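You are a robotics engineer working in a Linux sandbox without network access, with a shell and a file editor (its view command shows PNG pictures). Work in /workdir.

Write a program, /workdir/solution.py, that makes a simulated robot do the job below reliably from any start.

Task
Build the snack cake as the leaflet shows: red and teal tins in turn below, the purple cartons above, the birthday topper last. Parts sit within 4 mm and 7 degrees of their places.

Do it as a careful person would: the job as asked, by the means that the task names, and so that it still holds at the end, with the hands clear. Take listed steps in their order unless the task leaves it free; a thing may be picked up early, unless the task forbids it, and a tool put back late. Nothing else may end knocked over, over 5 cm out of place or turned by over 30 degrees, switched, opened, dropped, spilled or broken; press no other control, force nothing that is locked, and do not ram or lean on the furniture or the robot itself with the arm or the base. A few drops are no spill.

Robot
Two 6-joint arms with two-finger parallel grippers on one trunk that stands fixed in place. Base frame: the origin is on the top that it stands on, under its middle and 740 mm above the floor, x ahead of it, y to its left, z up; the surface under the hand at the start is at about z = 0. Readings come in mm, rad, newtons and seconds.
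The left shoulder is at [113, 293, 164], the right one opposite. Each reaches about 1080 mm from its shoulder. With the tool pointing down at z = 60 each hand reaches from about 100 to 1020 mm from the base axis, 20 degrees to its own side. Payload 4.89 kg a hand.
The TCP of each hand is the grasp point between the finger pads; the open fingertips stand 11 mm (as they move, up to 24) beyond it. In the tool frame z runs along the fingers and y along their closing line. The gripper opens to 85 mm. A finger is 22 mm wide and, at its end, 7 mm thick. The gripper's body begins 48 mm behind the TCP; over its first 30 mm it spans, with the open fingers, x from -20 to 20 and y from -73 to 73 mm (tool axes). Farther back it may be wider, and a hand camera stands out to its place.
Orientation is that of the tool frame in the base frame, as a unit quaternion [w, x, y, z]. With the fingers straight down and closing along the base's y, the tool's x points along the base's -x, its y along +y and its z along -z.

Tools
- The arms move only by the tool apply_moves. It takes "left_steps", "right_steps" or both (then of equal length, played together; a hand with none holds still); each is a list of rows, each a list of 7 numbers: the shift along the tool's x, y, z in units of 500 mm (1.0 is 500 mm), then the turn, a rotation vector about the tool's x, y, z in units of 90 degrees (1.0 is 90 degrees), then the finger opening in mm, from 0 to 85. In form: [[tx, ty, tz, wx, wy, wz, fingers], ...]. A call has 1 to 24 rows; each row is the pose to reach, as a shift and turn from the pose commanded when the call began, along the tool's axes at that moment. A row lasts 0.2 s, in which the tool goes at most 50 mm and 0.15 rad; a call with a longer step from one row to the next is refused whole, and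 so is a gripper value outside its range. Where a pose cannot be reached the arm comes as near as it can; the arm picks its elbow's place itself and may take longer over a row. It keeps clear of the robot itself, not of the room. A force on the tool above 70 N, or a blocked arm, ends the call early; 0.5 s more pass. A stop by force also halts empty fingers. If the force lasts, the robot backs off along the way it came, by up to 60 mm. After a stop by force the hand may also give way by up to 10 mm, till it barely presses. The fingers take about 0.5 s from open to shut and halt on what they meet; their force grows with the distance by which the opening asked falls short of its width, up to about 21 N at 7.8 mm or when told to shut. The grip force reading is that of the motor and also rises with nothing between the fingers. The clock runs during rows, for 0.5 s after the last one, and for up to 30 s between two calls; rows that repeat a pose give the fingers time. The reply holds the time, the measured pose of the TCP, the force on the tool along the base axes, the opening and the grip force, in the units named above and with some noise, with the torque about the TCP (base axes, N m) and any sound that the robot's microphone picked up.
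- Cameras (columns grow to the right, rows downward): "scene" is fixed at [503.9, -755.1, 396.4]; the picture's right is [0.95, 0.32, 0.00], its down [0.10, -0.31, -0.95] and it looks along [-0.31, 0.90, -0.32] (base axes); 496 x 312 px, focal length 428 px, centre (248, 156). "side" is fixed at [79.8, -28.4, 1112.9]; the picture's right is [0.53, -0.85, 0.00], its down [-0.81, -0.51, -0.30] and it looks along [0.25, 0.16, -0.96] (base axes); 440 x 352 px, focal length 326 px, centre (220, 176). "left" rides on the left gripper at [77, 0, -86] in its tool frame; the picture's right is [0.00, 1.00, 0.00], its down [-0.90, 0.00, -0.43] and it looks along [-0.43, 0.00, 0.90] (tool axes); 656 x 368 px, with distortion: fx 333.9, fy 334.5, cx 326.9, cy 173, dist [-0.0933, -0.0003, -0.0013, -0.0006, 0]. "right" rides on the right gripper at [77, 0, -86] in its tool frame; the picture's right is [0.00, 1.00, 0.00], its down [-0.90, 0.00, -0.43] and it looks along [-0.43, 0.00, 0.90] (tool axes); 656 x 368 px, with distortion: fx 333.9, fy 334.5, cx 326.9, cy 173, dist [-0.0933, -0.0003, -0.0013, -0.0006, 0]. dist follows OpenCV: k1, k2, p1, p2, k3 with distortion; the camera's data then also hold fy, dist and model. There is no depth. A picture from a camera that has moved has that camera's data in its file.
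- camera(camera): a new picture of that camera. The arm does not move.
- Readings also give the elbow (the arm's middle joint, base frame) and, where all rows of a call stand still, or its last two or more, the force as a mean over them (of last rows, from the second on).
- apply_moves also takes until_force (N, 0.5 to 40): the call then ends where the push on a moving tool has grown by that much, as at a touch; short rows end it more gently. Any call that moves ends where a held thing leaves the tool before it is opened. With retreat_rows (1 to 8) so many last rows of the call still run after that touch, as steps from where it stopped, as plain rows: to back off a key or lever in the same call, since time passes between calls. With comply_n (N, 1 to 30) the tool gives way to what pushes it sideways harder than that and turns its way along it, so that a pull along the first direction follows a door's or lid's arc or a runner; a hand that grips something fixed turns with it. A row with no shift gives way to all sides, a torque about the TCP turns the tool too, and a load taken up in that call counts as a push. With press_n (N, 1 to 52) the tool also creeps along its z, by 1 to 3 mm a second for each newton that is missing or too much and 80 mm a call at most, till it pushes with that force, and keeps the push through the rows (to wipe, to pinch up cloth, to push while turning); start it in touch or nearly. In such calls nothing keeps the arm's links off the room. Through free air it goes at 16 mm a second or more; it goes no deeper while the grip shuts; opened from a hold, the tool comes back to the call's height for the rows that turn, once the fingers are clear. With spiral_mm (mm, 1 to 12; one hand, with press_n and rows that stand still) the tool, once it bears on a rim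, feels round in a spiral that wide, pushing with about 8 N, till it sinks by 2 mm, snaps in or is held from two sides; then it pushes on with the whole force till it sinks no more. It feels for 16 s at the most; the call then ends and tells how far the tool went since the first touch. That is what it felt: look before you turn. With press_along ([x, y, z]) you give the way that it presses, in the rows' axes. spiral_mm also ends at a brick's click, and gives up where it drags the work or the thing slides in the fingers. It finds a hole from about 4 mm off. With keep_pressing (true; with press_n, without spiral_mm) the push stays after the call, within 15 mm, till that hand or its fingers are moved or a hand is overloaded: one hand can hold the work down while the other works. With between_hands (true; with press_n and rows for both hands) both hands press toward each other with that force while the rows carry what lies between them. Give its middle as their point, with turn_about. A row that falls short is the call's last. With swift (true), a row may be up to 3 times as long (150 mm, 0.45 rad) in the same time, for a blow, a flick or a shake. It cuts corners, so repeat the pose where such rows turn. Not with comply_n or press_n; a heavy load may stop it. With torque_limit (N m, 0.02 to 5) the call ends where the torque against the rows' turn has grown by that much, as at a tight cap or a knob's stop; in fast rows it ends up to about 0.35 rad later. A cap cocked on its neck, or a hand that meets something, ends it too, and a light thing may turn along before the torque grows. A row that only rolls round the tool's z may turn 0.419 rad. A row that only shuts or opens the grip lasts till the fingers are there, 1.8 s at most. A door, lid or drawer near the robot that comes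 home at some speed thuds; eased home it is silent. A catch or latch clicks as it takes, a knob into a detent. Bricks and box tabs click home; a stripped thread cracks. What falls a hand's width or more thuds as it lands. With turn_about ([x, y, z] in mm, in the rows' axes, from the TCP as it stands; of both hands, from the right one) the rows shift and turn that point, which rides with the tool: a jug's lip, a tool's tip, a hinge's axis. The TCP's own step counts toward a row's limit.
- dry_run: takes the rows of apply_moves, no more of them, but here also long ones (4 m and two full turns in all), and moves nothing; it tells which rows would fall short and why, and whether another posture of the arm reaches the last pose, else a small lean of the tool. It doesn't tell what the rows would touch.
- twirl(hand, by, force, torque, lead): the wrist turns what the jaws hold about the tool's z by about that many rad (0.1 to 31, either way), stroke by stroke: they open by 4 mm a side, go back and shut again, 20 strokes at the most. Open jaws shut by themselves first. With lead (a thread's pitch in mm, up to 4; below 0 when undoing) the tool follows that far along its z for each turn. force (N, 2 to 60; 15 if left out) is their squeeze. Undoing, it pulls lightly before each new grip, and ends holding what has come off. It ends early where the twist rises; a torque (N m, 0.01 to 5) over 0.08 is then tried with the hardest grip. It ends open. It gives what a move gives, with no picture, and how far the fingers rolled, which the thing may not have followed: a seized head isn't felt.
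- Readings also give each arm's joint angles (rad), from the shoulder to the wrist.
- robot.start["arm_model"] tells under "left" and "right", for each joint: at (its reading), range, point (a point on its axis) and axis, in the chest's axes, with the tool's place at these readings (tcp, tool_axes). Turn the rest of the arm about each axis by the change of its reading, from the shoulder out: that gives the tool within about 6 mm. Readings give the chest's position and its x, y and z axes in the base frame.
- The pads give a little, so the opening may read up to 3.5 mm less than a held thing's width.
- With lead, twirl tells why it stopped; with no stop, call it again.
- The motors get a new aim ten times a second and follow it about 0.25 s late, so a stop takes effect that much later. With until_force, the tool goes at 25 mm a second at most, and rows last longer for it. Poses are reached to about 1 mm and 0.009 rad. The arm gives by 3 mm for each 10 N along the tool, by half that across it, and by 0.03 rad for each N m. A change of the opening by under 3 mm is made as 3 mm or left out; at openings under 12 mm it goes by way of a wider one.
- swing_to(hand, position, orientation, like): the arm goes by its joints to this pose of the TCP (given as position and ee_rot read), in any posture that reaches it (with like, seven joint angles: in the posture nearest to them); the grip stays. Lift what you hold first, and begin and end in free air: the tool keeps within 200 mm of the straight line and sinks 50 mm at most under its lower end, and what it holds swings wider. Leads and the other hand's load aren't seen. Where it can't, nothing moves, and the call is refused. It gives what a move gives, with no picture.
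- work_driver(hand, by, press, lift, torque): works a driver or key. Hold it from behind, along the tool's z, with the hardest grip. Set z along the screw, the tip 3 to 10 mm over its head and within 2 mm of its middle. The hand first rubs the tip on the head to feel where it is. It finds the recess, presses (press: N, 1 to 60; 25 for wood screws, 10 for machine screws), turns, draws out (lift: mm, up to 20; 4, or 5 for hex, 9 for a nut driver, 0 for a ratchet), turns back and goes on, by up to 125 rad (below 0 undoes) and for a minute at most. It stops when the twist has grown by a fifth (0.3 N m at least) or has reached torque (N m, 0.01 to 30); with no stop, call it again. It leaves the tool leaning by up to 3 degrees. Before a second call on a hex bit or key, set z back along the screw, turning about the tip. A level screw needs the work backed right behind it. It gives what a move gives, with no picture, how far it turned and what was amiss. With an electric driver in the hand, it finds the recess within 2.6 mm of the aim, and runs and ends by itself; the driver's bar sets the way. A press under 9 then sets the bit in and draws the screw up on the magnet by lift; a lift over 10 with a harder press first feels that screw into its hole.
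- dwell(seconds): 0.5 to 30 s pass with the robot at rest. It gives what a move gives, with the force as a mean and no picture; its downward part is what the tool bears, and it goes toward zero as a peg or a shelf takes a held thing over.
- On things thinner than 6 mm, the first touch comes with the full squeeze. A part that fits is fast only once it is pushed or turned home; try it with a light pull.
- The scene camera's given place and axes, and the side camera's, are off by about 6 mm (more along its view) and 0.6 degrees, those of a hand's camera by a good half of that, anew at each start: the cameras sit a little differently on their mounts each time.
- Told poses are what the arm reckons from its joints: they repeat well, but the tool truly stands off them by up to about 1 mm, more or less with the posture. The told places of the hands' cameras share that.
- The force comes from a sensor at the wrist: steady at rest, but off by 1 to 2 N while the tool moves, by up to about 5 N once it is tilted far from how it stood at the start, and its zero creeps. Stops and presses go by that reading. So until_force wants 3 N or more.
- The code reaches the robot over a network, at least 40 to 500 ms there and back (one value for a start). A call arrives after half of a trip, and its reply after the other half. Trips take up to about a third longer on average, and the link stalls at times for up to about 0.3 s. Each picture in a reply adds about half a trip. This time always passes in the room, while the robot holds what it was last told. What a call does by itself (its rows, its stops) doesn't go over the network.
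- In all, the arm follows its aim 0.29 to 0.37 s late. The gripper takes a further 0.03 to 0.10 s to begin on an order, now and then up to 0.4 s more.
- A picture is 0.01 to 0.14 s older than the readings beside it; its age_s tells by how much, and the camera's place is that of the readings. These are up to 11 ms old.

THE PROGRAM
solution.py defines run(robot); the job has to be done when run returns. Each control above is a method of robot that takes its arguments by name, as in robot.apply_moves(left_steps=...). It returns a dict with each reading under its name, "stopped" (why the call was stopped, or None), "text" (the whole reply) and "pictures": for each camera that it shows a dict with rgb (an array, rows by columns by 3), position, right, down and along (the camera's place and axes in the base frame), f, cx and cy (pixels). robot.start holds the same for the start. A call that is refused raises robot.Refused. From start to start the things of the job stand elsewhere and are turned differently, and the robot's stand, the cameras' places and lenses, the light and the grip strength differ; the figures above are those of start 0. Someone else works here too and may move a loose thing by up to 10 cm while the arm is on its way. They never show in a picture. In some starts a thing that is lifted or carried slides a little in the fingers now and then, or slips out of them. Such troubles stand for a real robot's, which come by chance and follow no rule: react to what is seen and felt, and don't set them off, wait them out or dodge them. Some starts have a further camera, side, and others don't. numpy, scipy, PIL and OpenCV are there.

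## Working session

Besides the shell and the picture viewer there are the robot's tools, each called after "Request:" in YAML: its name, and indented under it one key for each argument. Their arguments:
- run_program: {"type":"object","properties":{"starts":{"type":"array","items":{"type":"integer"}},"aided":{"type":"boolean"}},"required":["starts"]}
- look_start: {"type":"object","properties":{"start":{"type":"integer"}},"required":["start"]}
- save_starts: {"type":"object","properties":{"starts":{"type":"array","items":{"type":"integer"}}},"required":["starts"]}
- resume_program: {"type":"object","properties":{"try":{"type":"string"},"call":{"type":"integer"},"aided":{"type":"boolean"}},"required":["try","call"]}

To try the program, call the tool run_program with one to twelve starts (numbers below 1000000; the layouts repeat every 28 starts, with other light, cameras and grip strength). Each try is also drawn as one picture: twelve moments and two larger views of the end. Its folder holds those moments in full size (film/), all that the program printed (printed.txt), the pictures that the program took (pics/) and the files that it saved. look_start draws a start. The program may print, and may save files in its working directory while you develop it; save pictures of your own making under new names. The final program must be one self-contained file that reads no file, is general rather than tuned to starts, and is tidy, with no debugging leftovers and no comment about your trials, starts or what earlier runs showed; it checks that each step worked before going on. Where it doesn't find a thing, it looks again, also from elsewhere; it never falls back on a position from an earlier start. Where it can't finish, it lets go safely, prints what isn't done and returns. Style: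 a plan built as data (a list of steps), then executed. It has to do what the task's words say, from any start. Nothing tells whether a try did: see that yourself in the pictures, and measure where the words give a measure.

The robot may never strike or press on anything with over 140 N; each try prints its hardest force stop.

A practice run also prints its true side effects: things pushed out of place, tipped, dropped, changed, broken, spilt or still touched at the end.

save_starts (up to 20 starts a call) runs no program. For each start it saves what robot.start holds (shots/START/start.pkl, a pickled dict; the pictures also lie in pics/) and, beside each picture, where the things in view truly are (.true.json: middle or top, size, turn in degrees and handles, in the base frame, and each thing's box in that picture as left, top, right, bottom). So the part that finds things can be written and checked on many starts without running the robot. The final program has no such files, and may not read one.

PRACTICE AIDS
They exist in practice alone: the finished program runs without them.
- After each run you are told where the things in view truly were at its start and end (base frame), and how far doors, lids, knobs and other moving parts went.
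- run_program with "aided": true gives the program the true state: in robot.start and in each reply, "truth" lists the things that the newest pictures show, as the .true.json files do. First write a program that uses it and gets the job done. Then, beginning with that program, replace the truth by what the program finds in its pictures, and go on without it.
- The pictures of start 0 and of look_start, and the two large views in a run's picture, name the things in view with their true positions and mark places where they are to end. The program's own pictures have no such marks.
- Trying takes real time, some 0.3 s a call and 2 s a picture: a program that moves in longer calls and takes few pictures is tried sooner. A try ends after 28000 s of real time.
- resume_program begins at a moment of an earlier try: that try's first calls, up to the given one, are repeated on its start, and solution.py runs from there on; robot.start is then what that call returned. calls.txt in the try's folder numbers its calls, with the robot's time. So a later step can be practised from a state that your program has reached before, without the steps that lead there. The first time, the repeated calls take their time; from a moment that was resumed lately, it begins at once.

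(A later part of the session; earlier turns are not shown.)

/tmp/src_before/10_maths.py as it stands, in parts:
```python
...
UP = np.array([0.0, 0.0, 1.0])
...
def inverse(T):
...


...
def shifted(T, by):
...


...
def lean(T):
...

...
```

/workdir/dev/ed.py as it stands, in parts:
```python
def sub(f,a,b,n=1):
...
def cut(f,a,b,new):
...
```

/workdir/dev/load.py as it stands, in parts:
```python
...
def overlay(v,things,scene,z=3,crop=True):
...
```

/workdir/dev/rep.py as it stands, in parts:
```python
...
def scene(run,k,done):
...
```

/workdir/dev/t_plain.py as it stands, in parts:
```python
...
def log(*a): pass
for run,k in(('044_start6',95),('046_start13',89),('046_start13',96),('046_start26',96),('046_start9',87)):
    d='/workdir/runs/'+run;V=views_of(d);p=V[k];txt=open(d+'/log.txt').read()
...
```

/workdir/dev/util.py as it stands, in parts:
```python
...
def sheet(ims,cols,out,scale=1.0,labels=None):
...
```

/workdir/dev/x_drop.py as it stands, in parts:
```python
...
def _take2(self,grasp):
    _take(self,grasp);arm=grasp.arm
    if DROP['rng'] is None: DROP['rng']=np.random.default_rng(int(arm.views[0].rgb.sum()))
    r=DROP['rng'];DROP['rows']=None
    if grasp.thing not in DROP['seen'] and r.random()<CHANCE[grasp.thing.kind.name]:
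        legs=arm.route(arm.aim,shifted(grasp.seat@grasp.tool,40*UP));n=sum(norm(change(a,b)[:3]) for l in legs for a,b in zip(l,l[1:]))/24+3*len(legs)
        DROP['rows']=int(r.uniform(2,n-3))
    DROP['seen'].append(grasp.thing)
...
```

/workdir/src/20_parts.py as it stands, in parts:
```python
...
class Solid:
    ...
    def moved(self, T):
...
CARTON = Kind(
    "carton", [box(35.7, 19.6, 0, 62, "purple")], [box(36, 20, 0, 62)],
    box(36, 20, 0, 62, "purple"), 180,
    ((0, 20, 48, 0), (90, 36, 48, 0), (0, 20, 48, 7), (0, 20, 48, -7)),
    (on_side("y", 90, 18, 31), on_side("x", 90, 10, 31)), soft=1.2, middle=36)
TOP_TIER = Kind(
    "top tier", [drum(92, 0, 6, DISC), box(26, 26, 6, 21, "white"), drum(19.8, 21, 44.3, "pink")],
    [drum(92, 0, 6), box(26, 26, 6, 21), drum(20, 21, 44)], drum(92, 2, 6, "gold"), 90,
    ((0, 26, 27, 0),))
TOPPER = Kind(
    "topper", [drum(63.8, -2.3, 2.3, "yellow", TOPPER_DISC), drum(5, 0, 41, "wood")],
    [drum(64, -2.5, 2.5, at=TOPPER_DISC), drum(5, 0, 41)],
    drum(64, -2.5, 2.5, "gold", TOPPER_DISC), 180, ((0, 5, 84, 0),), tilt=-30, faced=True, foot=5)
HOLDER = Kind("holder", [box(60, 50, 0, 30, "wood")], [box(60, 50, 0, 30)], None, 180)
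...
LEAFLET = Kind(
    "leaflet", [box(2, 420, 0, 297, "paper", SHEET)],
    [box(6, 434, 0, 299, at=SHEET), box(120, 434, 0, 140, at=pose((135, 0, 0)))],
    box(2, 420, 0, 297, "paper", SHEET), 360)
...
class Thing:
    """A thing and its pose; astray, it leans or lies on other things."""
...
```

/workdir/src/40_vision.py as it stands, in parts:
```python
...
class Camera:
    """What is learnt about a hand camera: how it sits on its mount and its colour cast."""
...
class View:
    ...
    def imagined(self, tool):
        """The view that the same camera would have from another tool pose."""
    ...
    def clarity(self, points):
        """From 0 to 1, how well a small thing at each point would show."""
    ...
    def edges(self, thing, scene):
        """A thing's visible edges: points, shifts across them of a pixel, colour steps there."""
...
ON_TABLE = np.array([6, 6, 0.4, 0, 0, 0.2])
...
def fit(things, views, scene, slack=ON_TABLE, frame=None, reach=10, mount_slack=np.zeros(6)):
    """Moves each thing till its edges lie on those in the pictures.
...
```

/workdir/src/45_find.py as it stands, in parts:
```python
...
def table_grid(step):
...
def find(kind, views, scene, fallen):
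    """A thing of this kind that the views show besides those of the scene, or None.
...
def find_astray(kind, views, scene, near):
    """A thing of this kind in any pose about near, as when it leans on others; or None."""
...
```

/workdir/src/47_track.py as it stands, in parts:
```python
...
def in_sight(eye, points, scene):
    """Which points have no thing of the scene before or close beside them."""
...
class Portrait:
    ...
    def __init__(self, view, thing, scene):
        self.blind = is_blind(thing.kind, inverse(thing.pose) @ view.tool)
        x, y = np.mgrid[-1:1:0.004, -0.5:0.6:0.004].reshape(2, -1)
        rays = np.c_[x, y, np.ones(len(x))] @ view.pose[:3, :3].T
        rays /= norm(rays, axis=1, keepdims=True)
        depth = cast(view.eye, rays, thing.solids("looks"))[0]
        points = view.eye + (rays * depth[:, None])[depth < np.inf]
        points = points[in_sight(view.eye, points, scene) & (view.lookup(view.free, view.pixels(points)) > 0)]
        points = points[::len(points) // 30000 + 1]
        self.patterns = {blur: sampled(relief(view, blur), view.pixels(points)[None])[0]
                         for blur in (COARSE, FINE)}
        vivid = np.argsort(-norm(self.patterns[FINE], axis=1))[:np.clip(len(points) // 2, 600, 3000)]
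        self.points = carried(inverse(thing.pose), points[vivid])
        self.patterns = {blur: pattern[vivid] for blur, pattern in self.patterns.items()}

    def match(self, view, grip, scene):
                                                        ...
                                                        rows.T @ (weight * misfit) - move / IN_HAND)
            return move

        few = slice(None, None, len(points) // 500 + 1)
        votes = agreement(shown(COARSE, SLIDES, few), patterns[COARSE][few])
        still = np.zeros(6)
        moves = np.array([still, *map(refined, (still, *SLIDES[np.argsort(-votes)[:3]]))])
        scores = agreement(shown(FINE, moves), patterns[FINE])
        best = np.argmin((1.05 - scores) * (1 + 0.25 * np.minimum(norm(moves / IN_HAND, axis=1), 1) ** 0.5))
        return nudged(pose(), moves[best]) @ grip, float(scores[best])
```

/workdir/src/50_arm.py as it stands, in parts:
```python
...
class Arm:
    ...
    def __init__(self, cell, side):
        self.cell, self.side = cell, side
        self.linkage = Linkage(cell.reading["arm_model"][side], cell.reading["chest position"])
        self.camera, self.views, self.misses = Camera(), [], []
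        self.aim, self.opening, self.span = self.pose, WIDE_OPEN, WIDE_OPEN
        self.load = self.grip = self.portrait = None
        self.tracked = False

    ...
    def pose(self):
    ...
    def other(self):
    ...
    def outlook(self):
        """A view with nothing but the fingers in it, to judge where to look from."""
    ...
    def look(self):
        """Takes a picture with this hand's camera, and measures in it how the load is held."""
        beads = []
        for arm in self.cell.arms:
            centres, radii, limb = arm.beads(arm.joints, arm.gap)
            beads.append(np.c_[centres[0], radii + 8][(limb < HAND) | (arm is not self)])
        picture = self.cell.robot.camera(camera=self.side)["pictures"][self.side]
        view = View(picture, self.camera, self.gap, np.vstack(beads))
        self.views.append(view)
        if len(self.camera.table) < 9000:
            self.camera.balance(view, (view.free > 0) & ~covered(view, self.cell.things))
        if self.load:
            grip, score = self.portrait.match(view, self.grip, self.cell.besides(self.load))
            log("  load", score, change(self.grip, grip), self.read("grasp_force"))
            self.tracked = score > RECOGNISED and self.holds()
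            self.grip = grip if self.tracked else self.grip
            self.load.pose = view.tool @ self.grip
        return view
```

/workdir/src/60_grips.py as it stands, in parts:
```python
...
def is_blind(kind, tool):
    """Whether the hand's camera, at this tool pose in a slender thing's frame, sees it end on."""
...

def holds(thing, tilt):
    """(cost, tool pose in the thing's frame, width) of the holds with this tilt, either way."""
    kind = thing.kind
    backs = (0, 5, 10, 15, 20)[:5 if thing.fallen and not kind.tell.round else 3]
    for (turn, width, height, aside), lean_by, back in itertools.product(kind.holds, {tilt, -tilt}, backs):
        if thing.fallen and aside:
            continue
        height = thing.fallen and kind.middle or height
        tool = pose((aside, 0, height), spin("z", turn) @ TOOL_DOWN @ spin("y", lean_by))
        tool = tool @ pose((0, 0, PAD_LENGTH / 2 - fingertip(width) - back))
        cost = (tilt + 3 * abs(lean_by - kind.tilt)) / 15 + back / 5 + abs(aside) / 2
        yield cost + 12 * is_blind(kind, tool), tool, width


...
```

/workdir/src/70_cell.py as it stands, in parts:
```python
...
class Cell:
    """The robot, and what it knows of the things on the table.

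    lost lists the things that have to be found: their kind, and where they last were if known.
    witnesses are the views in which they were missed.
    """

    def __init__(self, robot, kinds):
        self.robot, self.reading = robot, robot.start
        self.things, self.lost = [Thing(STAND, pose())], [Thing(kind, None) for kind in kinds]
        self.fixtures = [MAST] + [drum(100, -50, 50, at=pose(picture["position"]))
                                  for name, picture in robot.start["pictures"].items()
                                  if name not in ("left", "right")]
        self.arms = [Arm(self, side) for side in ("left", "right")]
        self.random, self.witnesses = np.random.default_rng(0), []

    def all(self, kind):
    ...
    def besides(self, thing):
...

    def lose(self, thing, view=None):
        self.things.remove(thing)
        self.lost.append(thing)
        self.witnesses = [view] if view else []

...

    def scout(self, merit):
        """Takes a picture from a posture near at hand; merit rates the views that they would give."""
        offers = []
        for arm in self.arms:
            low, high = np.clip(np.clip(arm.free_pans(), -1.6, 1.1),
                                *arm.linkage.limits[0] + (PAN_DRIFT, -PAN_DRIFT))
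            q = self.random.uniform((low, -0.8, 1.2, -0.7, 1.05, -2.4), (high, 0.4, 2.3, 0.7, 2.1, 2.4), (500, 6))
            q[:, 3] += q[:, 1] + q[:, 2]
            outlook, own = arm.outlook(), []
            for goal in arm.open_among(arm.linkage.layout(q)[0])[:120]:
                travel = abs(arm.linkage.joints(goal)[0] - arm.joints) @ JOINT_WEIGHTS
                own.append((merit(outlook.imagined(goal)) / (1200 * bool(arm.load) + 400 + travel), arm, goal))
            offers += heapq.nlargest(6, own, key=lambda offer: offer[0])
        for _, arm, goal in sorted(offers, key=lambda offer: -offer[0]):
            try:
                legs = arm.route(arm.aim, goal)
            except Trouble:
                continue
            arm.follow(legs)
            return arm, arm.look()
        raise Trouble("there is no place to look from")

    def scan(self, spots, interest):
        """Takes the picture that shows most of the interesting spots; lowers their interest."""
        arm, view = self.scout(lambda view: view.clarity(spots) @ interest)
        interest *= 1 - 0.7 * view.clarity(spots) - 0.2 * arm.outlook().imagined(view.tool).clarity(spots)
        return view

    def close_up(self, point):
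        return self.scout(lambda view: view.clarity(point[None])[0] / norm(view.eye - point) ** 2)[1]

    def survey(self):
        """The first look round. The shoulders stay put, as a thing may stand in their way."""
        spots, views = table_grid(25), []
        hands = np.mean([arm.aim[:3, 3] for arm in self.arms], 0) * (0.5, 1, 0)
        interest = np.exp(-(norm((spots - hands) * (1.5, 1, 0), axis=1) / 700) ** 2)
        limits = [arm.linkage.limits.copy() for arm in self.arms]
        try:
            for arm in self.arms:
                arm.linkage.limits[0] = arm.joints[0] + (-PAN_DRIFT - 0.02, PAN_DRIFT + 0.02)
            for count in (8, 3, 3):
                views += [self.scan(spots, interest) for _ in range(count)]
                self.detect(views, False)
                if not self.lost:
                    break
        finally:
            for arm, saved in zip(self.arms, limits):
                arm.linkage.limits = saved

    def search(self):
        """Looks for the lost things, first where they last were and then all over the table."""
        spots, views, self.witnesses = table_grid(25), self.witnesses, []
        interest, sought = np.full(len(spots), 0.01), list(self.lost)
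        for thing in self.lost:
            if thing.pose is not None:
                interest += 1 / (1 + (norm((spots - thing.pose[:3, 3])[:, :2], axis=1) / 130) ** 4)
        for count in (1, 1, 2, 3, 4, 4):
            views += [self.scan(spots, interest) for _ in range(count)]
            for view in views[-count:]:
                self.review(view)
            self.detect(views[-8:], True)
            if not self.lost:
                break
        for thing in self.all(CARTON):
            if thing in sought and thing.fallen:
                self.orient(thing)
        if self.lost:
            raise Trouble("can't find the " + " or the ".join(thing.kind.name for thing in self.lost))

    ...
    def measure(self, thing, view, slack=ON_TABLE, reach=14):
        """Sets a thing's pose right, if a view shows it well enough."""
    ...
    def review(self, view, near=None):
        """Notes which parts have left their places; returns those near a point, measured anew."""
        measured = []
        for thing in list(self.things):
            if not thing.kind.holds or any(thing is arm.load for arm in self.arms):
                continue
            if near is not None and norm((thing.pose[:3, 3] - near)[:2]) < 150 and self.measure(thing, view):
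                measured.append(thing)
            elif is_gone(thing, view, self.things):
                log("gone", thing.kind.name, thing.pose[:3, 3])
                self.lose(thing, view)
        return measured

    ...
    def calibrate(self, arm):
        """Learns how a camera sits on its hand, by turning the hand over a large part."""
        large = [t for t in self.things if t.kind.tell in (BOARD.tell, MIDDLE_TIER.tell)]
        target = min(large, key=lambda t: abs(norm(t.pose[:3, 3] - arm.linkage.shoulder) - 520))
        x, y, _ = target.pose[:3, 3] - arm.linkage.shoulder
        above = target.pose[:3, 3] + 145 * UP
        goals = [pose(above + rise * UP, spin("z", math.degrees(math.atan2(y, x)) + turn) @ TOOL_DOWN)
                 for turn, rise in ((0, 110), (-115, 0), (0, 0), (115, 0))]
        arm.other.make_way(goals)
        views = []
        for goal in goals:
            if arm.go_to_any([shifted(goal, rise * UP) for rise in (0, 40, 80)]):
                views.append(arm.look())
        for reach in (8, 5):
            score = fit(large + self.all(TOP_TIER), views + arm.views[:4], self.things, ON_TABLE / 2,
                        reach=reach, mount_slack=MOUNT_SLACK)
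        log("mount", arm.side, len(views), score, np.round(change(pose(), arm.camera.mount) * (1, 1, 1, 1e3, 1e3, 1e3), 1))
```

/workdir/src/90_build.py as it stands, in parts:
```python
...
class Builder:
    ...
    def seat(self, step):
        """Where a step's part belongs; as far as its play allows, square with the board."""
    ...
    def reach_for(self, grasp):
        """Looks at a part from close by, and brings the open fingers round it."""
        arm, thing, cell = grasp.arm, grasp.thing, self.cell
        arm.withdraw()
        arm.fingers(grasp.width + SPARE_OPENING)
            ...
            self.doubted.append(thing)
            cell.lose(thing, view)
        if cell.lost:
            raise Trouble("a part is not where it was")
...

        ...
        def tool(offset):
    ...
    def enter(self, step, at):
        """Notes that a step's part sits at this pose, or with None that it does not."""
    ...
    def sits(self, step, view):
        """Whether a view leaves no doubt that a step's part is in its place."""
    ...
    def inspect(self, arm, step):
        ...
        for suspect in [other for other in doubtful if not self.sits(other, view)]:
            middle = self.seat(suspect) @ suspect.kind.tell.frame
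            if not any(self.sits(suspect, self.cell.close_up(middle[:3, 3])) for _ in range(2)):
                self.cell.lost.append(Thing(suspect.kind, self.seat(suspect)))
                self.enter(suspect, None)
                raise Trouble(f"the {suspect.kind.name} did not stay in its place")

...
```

View /tmp/a.png

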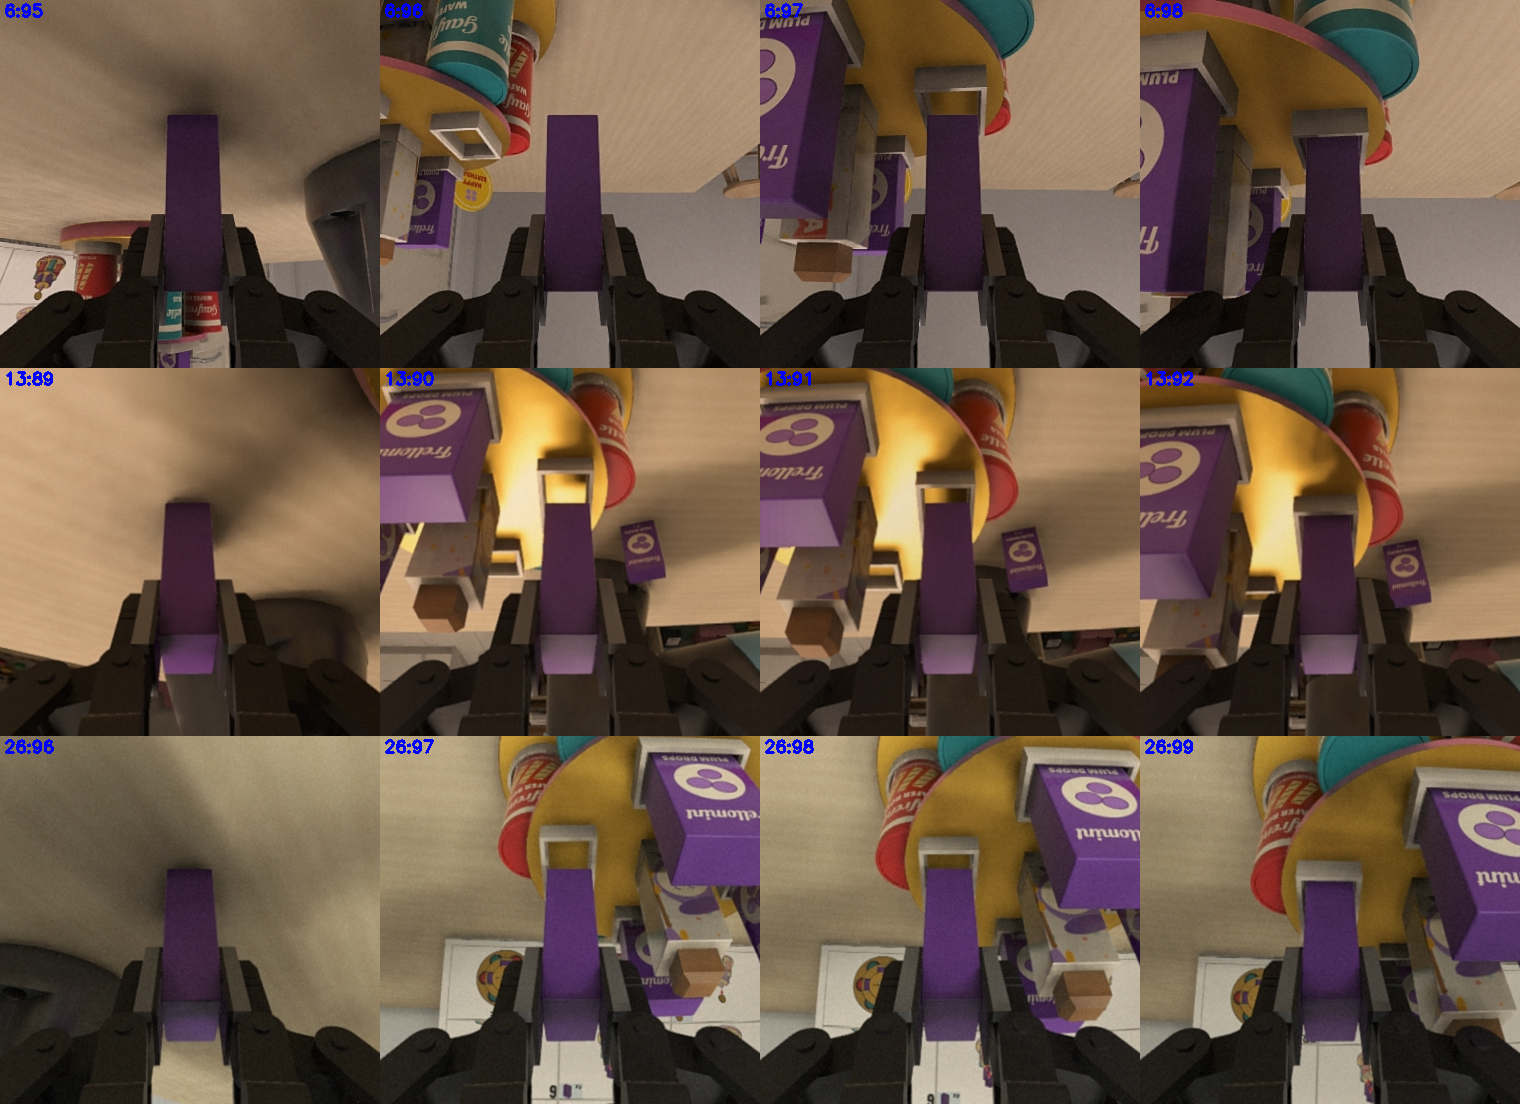

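```bash
cd /workdir/dev; cat > r.py <<'E'
from ed import sub,cut
sub('60_grips.py','''def holds(thing, tilt):''','''def is_plain(kind, tool):
    """Whether the hand's camera, at this tool pose in a thing's frame, sees no print on it."""
    return kind is CARTON and abs(tool[1, 1]) > 0.7


def holds(thing, tilt):''')
sub('60_grips.py','yield cost + 12 * is_blind(kind, tool), tool, width','yield cost + 12 * is_blind(kind, tool) + 4 * is_plain(kind, tool), tool, width')
sub('47_track.py','''        self.blind = is_blind(thing.kind, inverse(thing.pose) @ view.tool)
''','''        tool = inverse(thing.pose) @ view.tool
        self.blind, self.doubt = is_blind(thing.kind, tool), 0.8 if is_plain(thing.kind, tool) else 0.25
''')
sub('47_track.py','(1 + 0.25 * np.minimum','(1 + self.doubt * np.minimum')
# views kept by the cell
sub('50_arm.py','self.camera, self.views, self.misses = Camera(), [], []','self.camera, self.misses = Camera(), []')
sub('50_arm.py','        self.views.append(view)\n','        self.cell.views.append(view)\n')
sub('70_cell.py','''    lost lists the things that have to be found: their kind, and where they last were if known.
    witnesses are the views in which they were missed.
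''','''    lost lists the things that have to be found: their kind, and where they last were if known.
    views holds all pictures so far; those from fresh on show the table as it is now.
''')
sub('70_cell.py','self.random, self.witnesses = np.random.default_rng(0), []','self.random, self.views, self.fresh = np.random.default_rng(0), [], 0')
cut('70_cell.py','    def lose(self','    def scout(self','''    def lose(self, thing, witnesses=0):
        """Notes that a thing has to be found; witnesses counts the last views that missed it."""
        self.things = self.besides(thing)
        self.lost.append(thing)
        self.fresh = len(self.views) - witnesses

    def detect(self, views, fallen):
        """Finds lost things in the views, the large ones first; with fallen, in any pose."""
        absent = []
        for thing in sorted(self.lost, key=lambda t: -t.kind.tell.half.max()):
            if thing.kind in absent:
                continue
            found = find(thing.kind, views, self.things, fallen)
            if not found and fallen and len(views) > 3 and thing.kind.holds and thing.pose is not None:
                found = find_astray(thing.kind, views[-5:], self.things, thing.pose[:3, 3])
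            if not found or fallen and not self.confirm(found):
                absent.append(thing.kind)
                continue
            thing.pose, thing.astray = found.pose, found.astray
            self.lost.remove(thing)
            self.things.append(thing)
            if thing.kind is TOPPER and not (thing.fallen or thing.astray):
                self.things = [other for other in self.things if other.kind is not HOLDER]
                self.things.append(Thing(HOLDER, shifted(thing.pose, -TOPPER.foot * UP)))

    def confirm(self, thing):
        """Whether a closer look from another side shows a thing where it seemed to be."""
        if thing.kind is LEAFLET:
            return True
        self.things.append(thing)
        try:
            return any(self.measure(thing, self.close_up(thing)) for _ in range(2))
        finally:
            self.things.remove(thing)

''')
cut('70_cell.py','    def scan(self','    def survey(self','''    def scan(self, spots, interest):
        """Takes the picture that shows most of the interesting spots; lowers their interest."""
        arm, view = self.scout(lambda view: view.clarity(spots) @ interest)
        interest *= 1 - 0.7 * view.clarity(spots) - 0.2 * arm.outlook().imagined(view.tool).clarity(spots)

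    def close_up(self, thing):
        """Takes a near picture of a thing, from another side than the last ones."""
        tell = thing.kind.tell.moved(thing.pose)
        middle, skin = tell.frame[:3, 3], tell.skin(40)
        others = [other for other in self.besides(thing) if other is not thing]

        def merit(view):
            aside = min(norm(np.cross(view.eye - middle, old.eye - middle)) / norm(old.eye - middle)
                        for old in self.views[-3:])
            clear = view.clarity(middle[None])[0]
            if clear > 0:
                clear *= 0.05 + in_sight(view.eye, skin, others).mean()
            return clear * min(aside, 120) / norm(view.eye - middle) ** 2

        return self.scout(merit)[1]

''')
sub('70_cell.py','''        others = [other for other in self.besides(thing) if other is not thing]

''','''
''')
sub('70_cell.py','in_sight(view.eye, skin, others)','in_sight(view.eye, skin, self.besides(thing))')
sub('70_cell.py','spots, views = table_grid(25), []\n','spots = table_grid(25)\n')
sub('70_cell.py','''                views += [self.scan(spots, interest) for _ in range(count)]
                self.detect(views, False)
''','''                for _ in range(count):
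                    self.scan(spots, interest)
                self.detect(self.views, False)
''')
sub('70_cell.py','''        spots, views, self.witnesses = table_grid(25), self.witnesses, []
''','''        spots, first = table_grid(25), self.fresh
''')
sub('70_cell.py','''            views += [self.scan(spots, interest) for _ in range(count)]
            for view in views[-count:]:
                self.review(view)
            self.detect(views[-8:], True)
''','''            for _ in range(count):
                self.scan(spots, interest)
                self.review(self.views[-1])
            self.detect(self.views[first:][-8:], True)
''')
sub('70_cell.py','''                self.lose(thing, view)
        return measured''','''                self.lose(thing, 1)
        return measured''')
sub('70_cell.py','''        for reach in (8, 5):
            score = fit(large + self.all(TOP_TIER), views + arm.views[:4], self.things, ON_TABLE / 2,
''','''        views += [view for view in self.views if view.camera is arm.camera and view not in views][:4]
        for reach in (8, 5):
            score = fit(large + self.all(TOP_TIER), views, self.things, ON_TABLE / 2,
''')
sub('90_build.py','cell.lose(thing, view)','cell.lose(thing, 1)')
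sub('90_build.py','''            middle = self.seat(suspect) @ suspect.kind.tell.frame
            if not any(self.sits(suspect, self.cell.close_up(middle[:3, 3])) for _ in range(2)):
                self.cell.lost.append(Thing(suspect.kind, self.seat(suspect)))
''','''            part = Thing(suspect.kind, self.seat(suspect))
            if not any(self.sits(suspect, self.cell.close_up(part)) for _ in range(2)):
                self.cell.lose(part, 3)
''')
E
python r.py; sed -i 's/arm.views\[0\]/self.cell.views[0]/' x_drop.py; cat > r.py <<'E'
from rep import *
import load
B,V=scene('046_start9',94,range(8));c=B.cell
def lg(*a): print(*a)
import t_plan
for s in B.plan[8:12]:
    print(B.seat(s)[:3,3])
w=V[84];t=min(B.plan[8:12],key=lambda s:norm(B.seat(s)[:3,3]-V[83].load.pose[:3,3]));B.enter(t,B.seat(t))
s2=min(B.plan[8:12],key=lambda s:norm(B.seat(s)[:3,3]-V[90].load.pose[:3,3]))
t0=time.time();f=find(CARTON,V[91:95],c.things,True);print('find',f and f.pose[:3,3],time.time()-t0)
f=find_astray(CARTON,V[91:95],c.things,B.seat(s2)[:3,3]);print('astray',f and (f.pose[:3,3],lean(f.pose)),time.time()-t0)
sheet([cv2.resize(overlay(v,[f],c.things,3),(330,330)) for v in V[91:97] if len(v.edges(f,c.things)[0])],6,'/tmp/a.png',1,range(6))
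c.things.append(f);c.views=V[:95]
t0=time.time();g=B.aside([f]);print(g and (g.arm.side,g.cost,g.width,180-lean(g.tool),g.seat[:3,3]),time.time()-t0)
E
python r.py 2>&1 | tail -12
```

```text
[266.78 390.24 111.79]
[316.53 440.49 111.79]
[266.28 490.24 111.79]
[216.53 439.99 111.79]
find [192.17 540.5    0.  ] 0.4896717071533203
astray (array([272.8 , 489.52, 142.64]), 74.79842744248623) 1.6870887279510498
None 16.636213541030884
```

View /tmp/a.png

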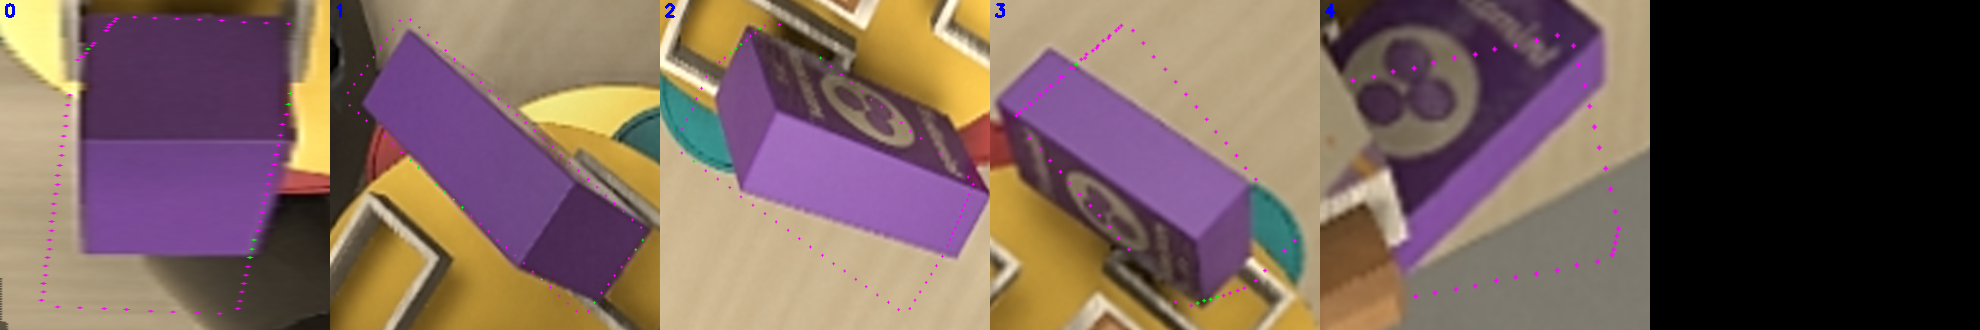

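```bash
cd /workdir && ls && wc -l src/*.py && cat src/00_head.py src/10_maths.py src/20_parts.py
```

```text
__pycache__
build.sh
dev
pics
runs
shots
solution.py
src
start0
    12 src/00_head.py
    57 src/10_maths.py
   153 src/20_parts.py
   120 src/30_body.py
   264 src/40_vision.py
   212 src/45_find.py
    83 src/47_track.py
   377 src/50_arm.py
    83 src/60_grips.py
   233 src/70_cell.py
    32 src/80_plan.py
   431 src/90_build.py
  2057 total
"""Builds the snack cake that the leaflet shows."""
import copy
import heapq
import itertools
import math
from dataclasses import dataclass, field, replace

import cv2
import numpy as np
from numpy.linalg import norm
from scipy import ndimage
from scipy.spatial.transform import Rotation
# ---------------------------------------------------------------- poses

UP = np.array([0.0, 0.0, 1.0])


def spin(axis, degrees):
    return Rotation.from_euler(axis, degrees, degrees=True).as_matrix()


def pose(at=(0, 0, 0), turn=None):
    """A 4 x 4 pose from a place (mm) and a rotation matrix."""
    T = np.eye(4)
    T[:3, 3] = at
    if turn is not None:
        T[:3, :3] = turn
    return T


def inverse(T):
    return pose(-T[:3, :3].T @ T[:3, 3], T[:3, :3].T)


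def carried(T, points):
    return points @ T[:3, :3].T + T[:3, 3]


def shifted(T, by):
    return pose(T[:3, 3] + by, T[:3, :3])


def nudged(T, delta):
    """T shifted by delta[:3] and turned about its own origin by delta[3:]."""
    return pose(T[:3, 3] + delta[:3], Rotation.from_rotvec(delta[3:]).as_matrix() @ T[:3, :3])


def change(A, B):
    """The nudge that takes pose A to pose B."""
    return np.r_[B[:3, 3] - A[:3, 3], Rotation.from_matrix(B[:3, :3] @ A[:3, :3].T).as_rotvec()]


def between(A, B, step=8.0):
    """Poses along the straight way from A to B, both included."""
    delta = change(A, B)
    count = int(max(norm(delta[:3]), 150 * norm(delta[3:])) / step) + 1
    return [nudged(A, delta * k / count) for k in range(count + 1)]


def heading(T):
    return math.degrees(math.atan2(T[1, 0], T[0, 0]))


def lean(T):
    return math.degrees(math.acos(np.clip(T[2, 2], -1, 1)))


def wrapped(angle, period=360.0):
    return (angle + period / 2) % period - period / 2
# ---------------------------------------------------------------- shapes of the things

@dataclass(eq=False)
class Solid:
    """A box, or a cylinder along its own z; with a bore it is an open socket."""
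    round: bool
    half: np.ndarray
    frame: np.ndarray
    paint: tuple = ("dark", "dark")
    bore: np.ndarray = None

    def moved(self, T):
        return Solid(self.round, self.half, T @ self.frame, self.paint, self.bore)

    def distance(self, points):
        """Signed distance of points from the filled solid."""
        p = np.abs((points - self.frame[:3, 3]) @ self.frame[:3, :3])
        if self.round:
            d = np.stack([np.hypot(p[:, 0], p[:, 1]) - self.half[0], p[:, 2] - self.half[2]], 1)
        else:
            d = p - self.half
        return norm(np.maximum(d, 0), axis=1) + np.minimum(d.max(1), 0)

    def skin(self, step=12.0):
        """Points on the outline of the solid."""
        x, y, z = (np.linspace(-h, h, int(2 * h / step) + 2) for h in self.half)
        if self.round:
            angles = np.linspace(0, 2 * np.pi, int(6.3 * self.half[0] / step) + 4, endpoint=False)
            ring = self.half[0] * np.c_[np.cos(angles), np.sin(angles)]
        else:
            ring = [(a, b) for a in x for b in y if abs(a) == x[-1] or abs(b) == y[-1]]
        return carried(self.frame, np.array([(a, b, c) for a, b in ring for c in z]))


def box(width, depth, z0, z1, paint="dark", at=None, bore=None, is_round=False):
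    frame = (pose() if at is None else at) @ pose((0, 0, (z0 + z1) / 2))
    paint = (paint, paint) if isinstance(paint, str) else paint
    bore = None if bore is None else np.array([*bore, z1 - z0]) / 2
    return Solid(is_round, np.array([width, depth, z1 - z0]) / 2, frame, paint, bore)


def drum(diameter, z0, z1, paint="dark", at=None, bore=None):
    return box(diameter, diameter, z0, z1, paint, at, bore and (bore, bore), True)


def around(radius, angle, z=0.0):
    return pose(turn=spin("z", angle)) @ pose((radius, 0, z))


@dataclass(eq=False)
class Kind:
    """A sort of thing. Its frame lies in the middle of its foot, z up.

    looks: its coloured solids; hull: the solids that hands keep clear of;
    tell: the solid by whose colour it is found;
    period: the turn about z after which it looks the same (0: any);
    holds: (turn of the closing line from y, width, height of the pads' middle, shift along x);
    rests: the poses, besides upright, in which it can lie on the table;
    tilt: the hand's lean about its closing line that shows the held thing best;
    faced: it has a front that should keep facing the same way;
    soft: if a hard grip would dent it, the light force that carries it;
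    foot: the height of its frame as it stands ready;
    middle: the height at which it is taken when it has fallen over.
    """
    name: str
    looks: list
    hull: list
    tell: Solid
    period: float
    holds: tuple = ()
    rests: tuple = ()
    tilt: float = 0.0
    faced: bool = False
    soft: float = 0.0
    foot: float = 0.0
    middle: float = 0.0


def on_side(axis, degrees, half_width, half_length):
    return pose((0, 0, half_width), spin(axis, degrees)) @ pose((0, 0, -half_length))


def tin(colour):
    looks = [drum(41.4, 0, 10, "white"), drum(41.4, 10, 76.5, colour),
             drum(41.4, 76.5, 82.7, "white"), drum(41.7, 82.7, 89, colour)]
    return Kind(colour + " tin", looks, [drum(42, 0, 89)], drum(42, 10, 89, colour), 0,
                ((0, 42, 75, 0),), (on_side("y", 90, 21, 44.5),), soft=1.7, middle=50)


DISC = ("gold", "pink")
TIN_ANGLES, CARTON_ANGLES = range(0, 360, 60), range(0, 360, 90)
TOPPER_DISC = pose((0, 0, 72), spin("x", 90))
SHEET = pose(turn=spin("y", 27)) @ pose((2, 0, 0))

BOARD = Kind(
    "board",
    [drum(199.6, 0, 16, DISC), box(39, 39, 16, 38.3, "white", bore=(31.4, 31.4))]
    + [drum(49.4, 16, 28.3, "white", around(68, a), 43.3) for a in TIN_ANGLES],
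    [drum(200, 0, 16), drum(186, 16, 28), box(39, 39, 16, 38)],
    drum(200, 12, 16, "gold"), 180)
PILLAR = Kind(
    "pillar", [box(30, 30, 0, 90, "white"), box(15.8, 15.8, 90, 101, "wood")],
    [box(30, 30, 0, 90), box(16, 16, 90, 104)], box(16, 16, 90, 103, "wood"), 90,
    ((0, 30, 76, 0),), (on_side("y", 90, 15, 52),), middle=60)
RED_TIN, TEAL_TIN = tin("red"), tin("teal")
MIDDLE_TIER = Kind(
    "middle tier",
    [drum(144, 0, 6, DISC), box(26, 26, 6, 70, "white"), box(15.8, 15.8, 70, 80, "wood")]
    + [box(27.1, 43.3, 6, 16.1, "white", around(50, a), (21.3, 37.1)) for a in CARTON_ANGLES],
    [drum(144, 0, 6), box(26, 26, 6, 70), box(16, 16, 70, 83)]
    + [box(27, 43, 6, 16, at=around(50, a)) for a in CARTON_ANGLES],
    drum(144, 2, 6, "gold"), 90, ((0, 26, 52, 0),))
CARTON = Kind(
    "carton", [box(35.7, 19.6, 0, 62, "purple")], [box(36, 20, 0, 62)],
    box(36, 20, 0, 62, "purple"), 180,
    ((0, 20, 48, 0), (90, 36, 48, 0), (0, 20, 48, 7), (0, 20, 48, -7)),
    (on_side("y", 90, 18, 31), on_side("x", 90, 10, 31)), soft=1.2, middle=36)
TOP_TIER = Kind(
    "top tier", [drum(92, 0, 6, DISC), box(26, 26, 6, 21, "white"), drum(19.8, 21, 44.3, "pink")],
    [drum(92, 0, 6), box(26, 26, 6, 21), drum(20, 21, 44)], drum(92, 2, 6, "gold"), 90,
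    ((0, 26, 27, 0),))
TOPPER = Kind(
    "topper", [drum(63.8, -2.3, 2.3, "yellow", TOPPER_DISC), drum(5, 0, 41, "wood")],
    [drum(64, -2.5, 2.5, at=TOPPER_DISC), drum(5, 0, 41)],
    drum(64, -2.5, 2.5, "gold", TOPPER_DISC), 180, ((0, 5, 84, 0),), tilt=-30, faced=True, foot=5)
HOLDER = Kind("holder", [box(60, 50, 0, 30, "wood")], [box(60, 50, 0, 30)], None, 180)
TOPPER_IN_HOLDER = replace(TOPPER, looks=TOPPER.looks + [box(60, 50, -5, 25, "wood")])
LEAFLET = Kind(
    "leaflet", [box(2, 420, 0, 297, "paper", SHEET)],
    [box(6, 434, 0, 299, at=SHEET), box(120, 434, 0, 140, at=pose((135, 0, 0)))],
    box(2, 420, 0, 297, "paper", SHEET), 360)


@dataclass(eq=False)
class Thing:
    """A thing and its pose; astray, it leans or lies on other things."""
    kind: Kind
    pose: np.ndarray
    astray: bool = False

    @property
    def fallen(self):
        return lean(self.pose) > 20

    def solids(self, which):
        return [s.moved(self.pose) for s in getattr(self.kind, which)]


def assembly(parts):
    """The kind of a board with parts on it; these are things in the board's frame."""
    return replace(BOARD, name="cake", period=360,
                   looks=[solid for part in parts for solid in part.solids("looks")],
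                   hull=[solid for part in parts for solid in part.solids("hull")])
```

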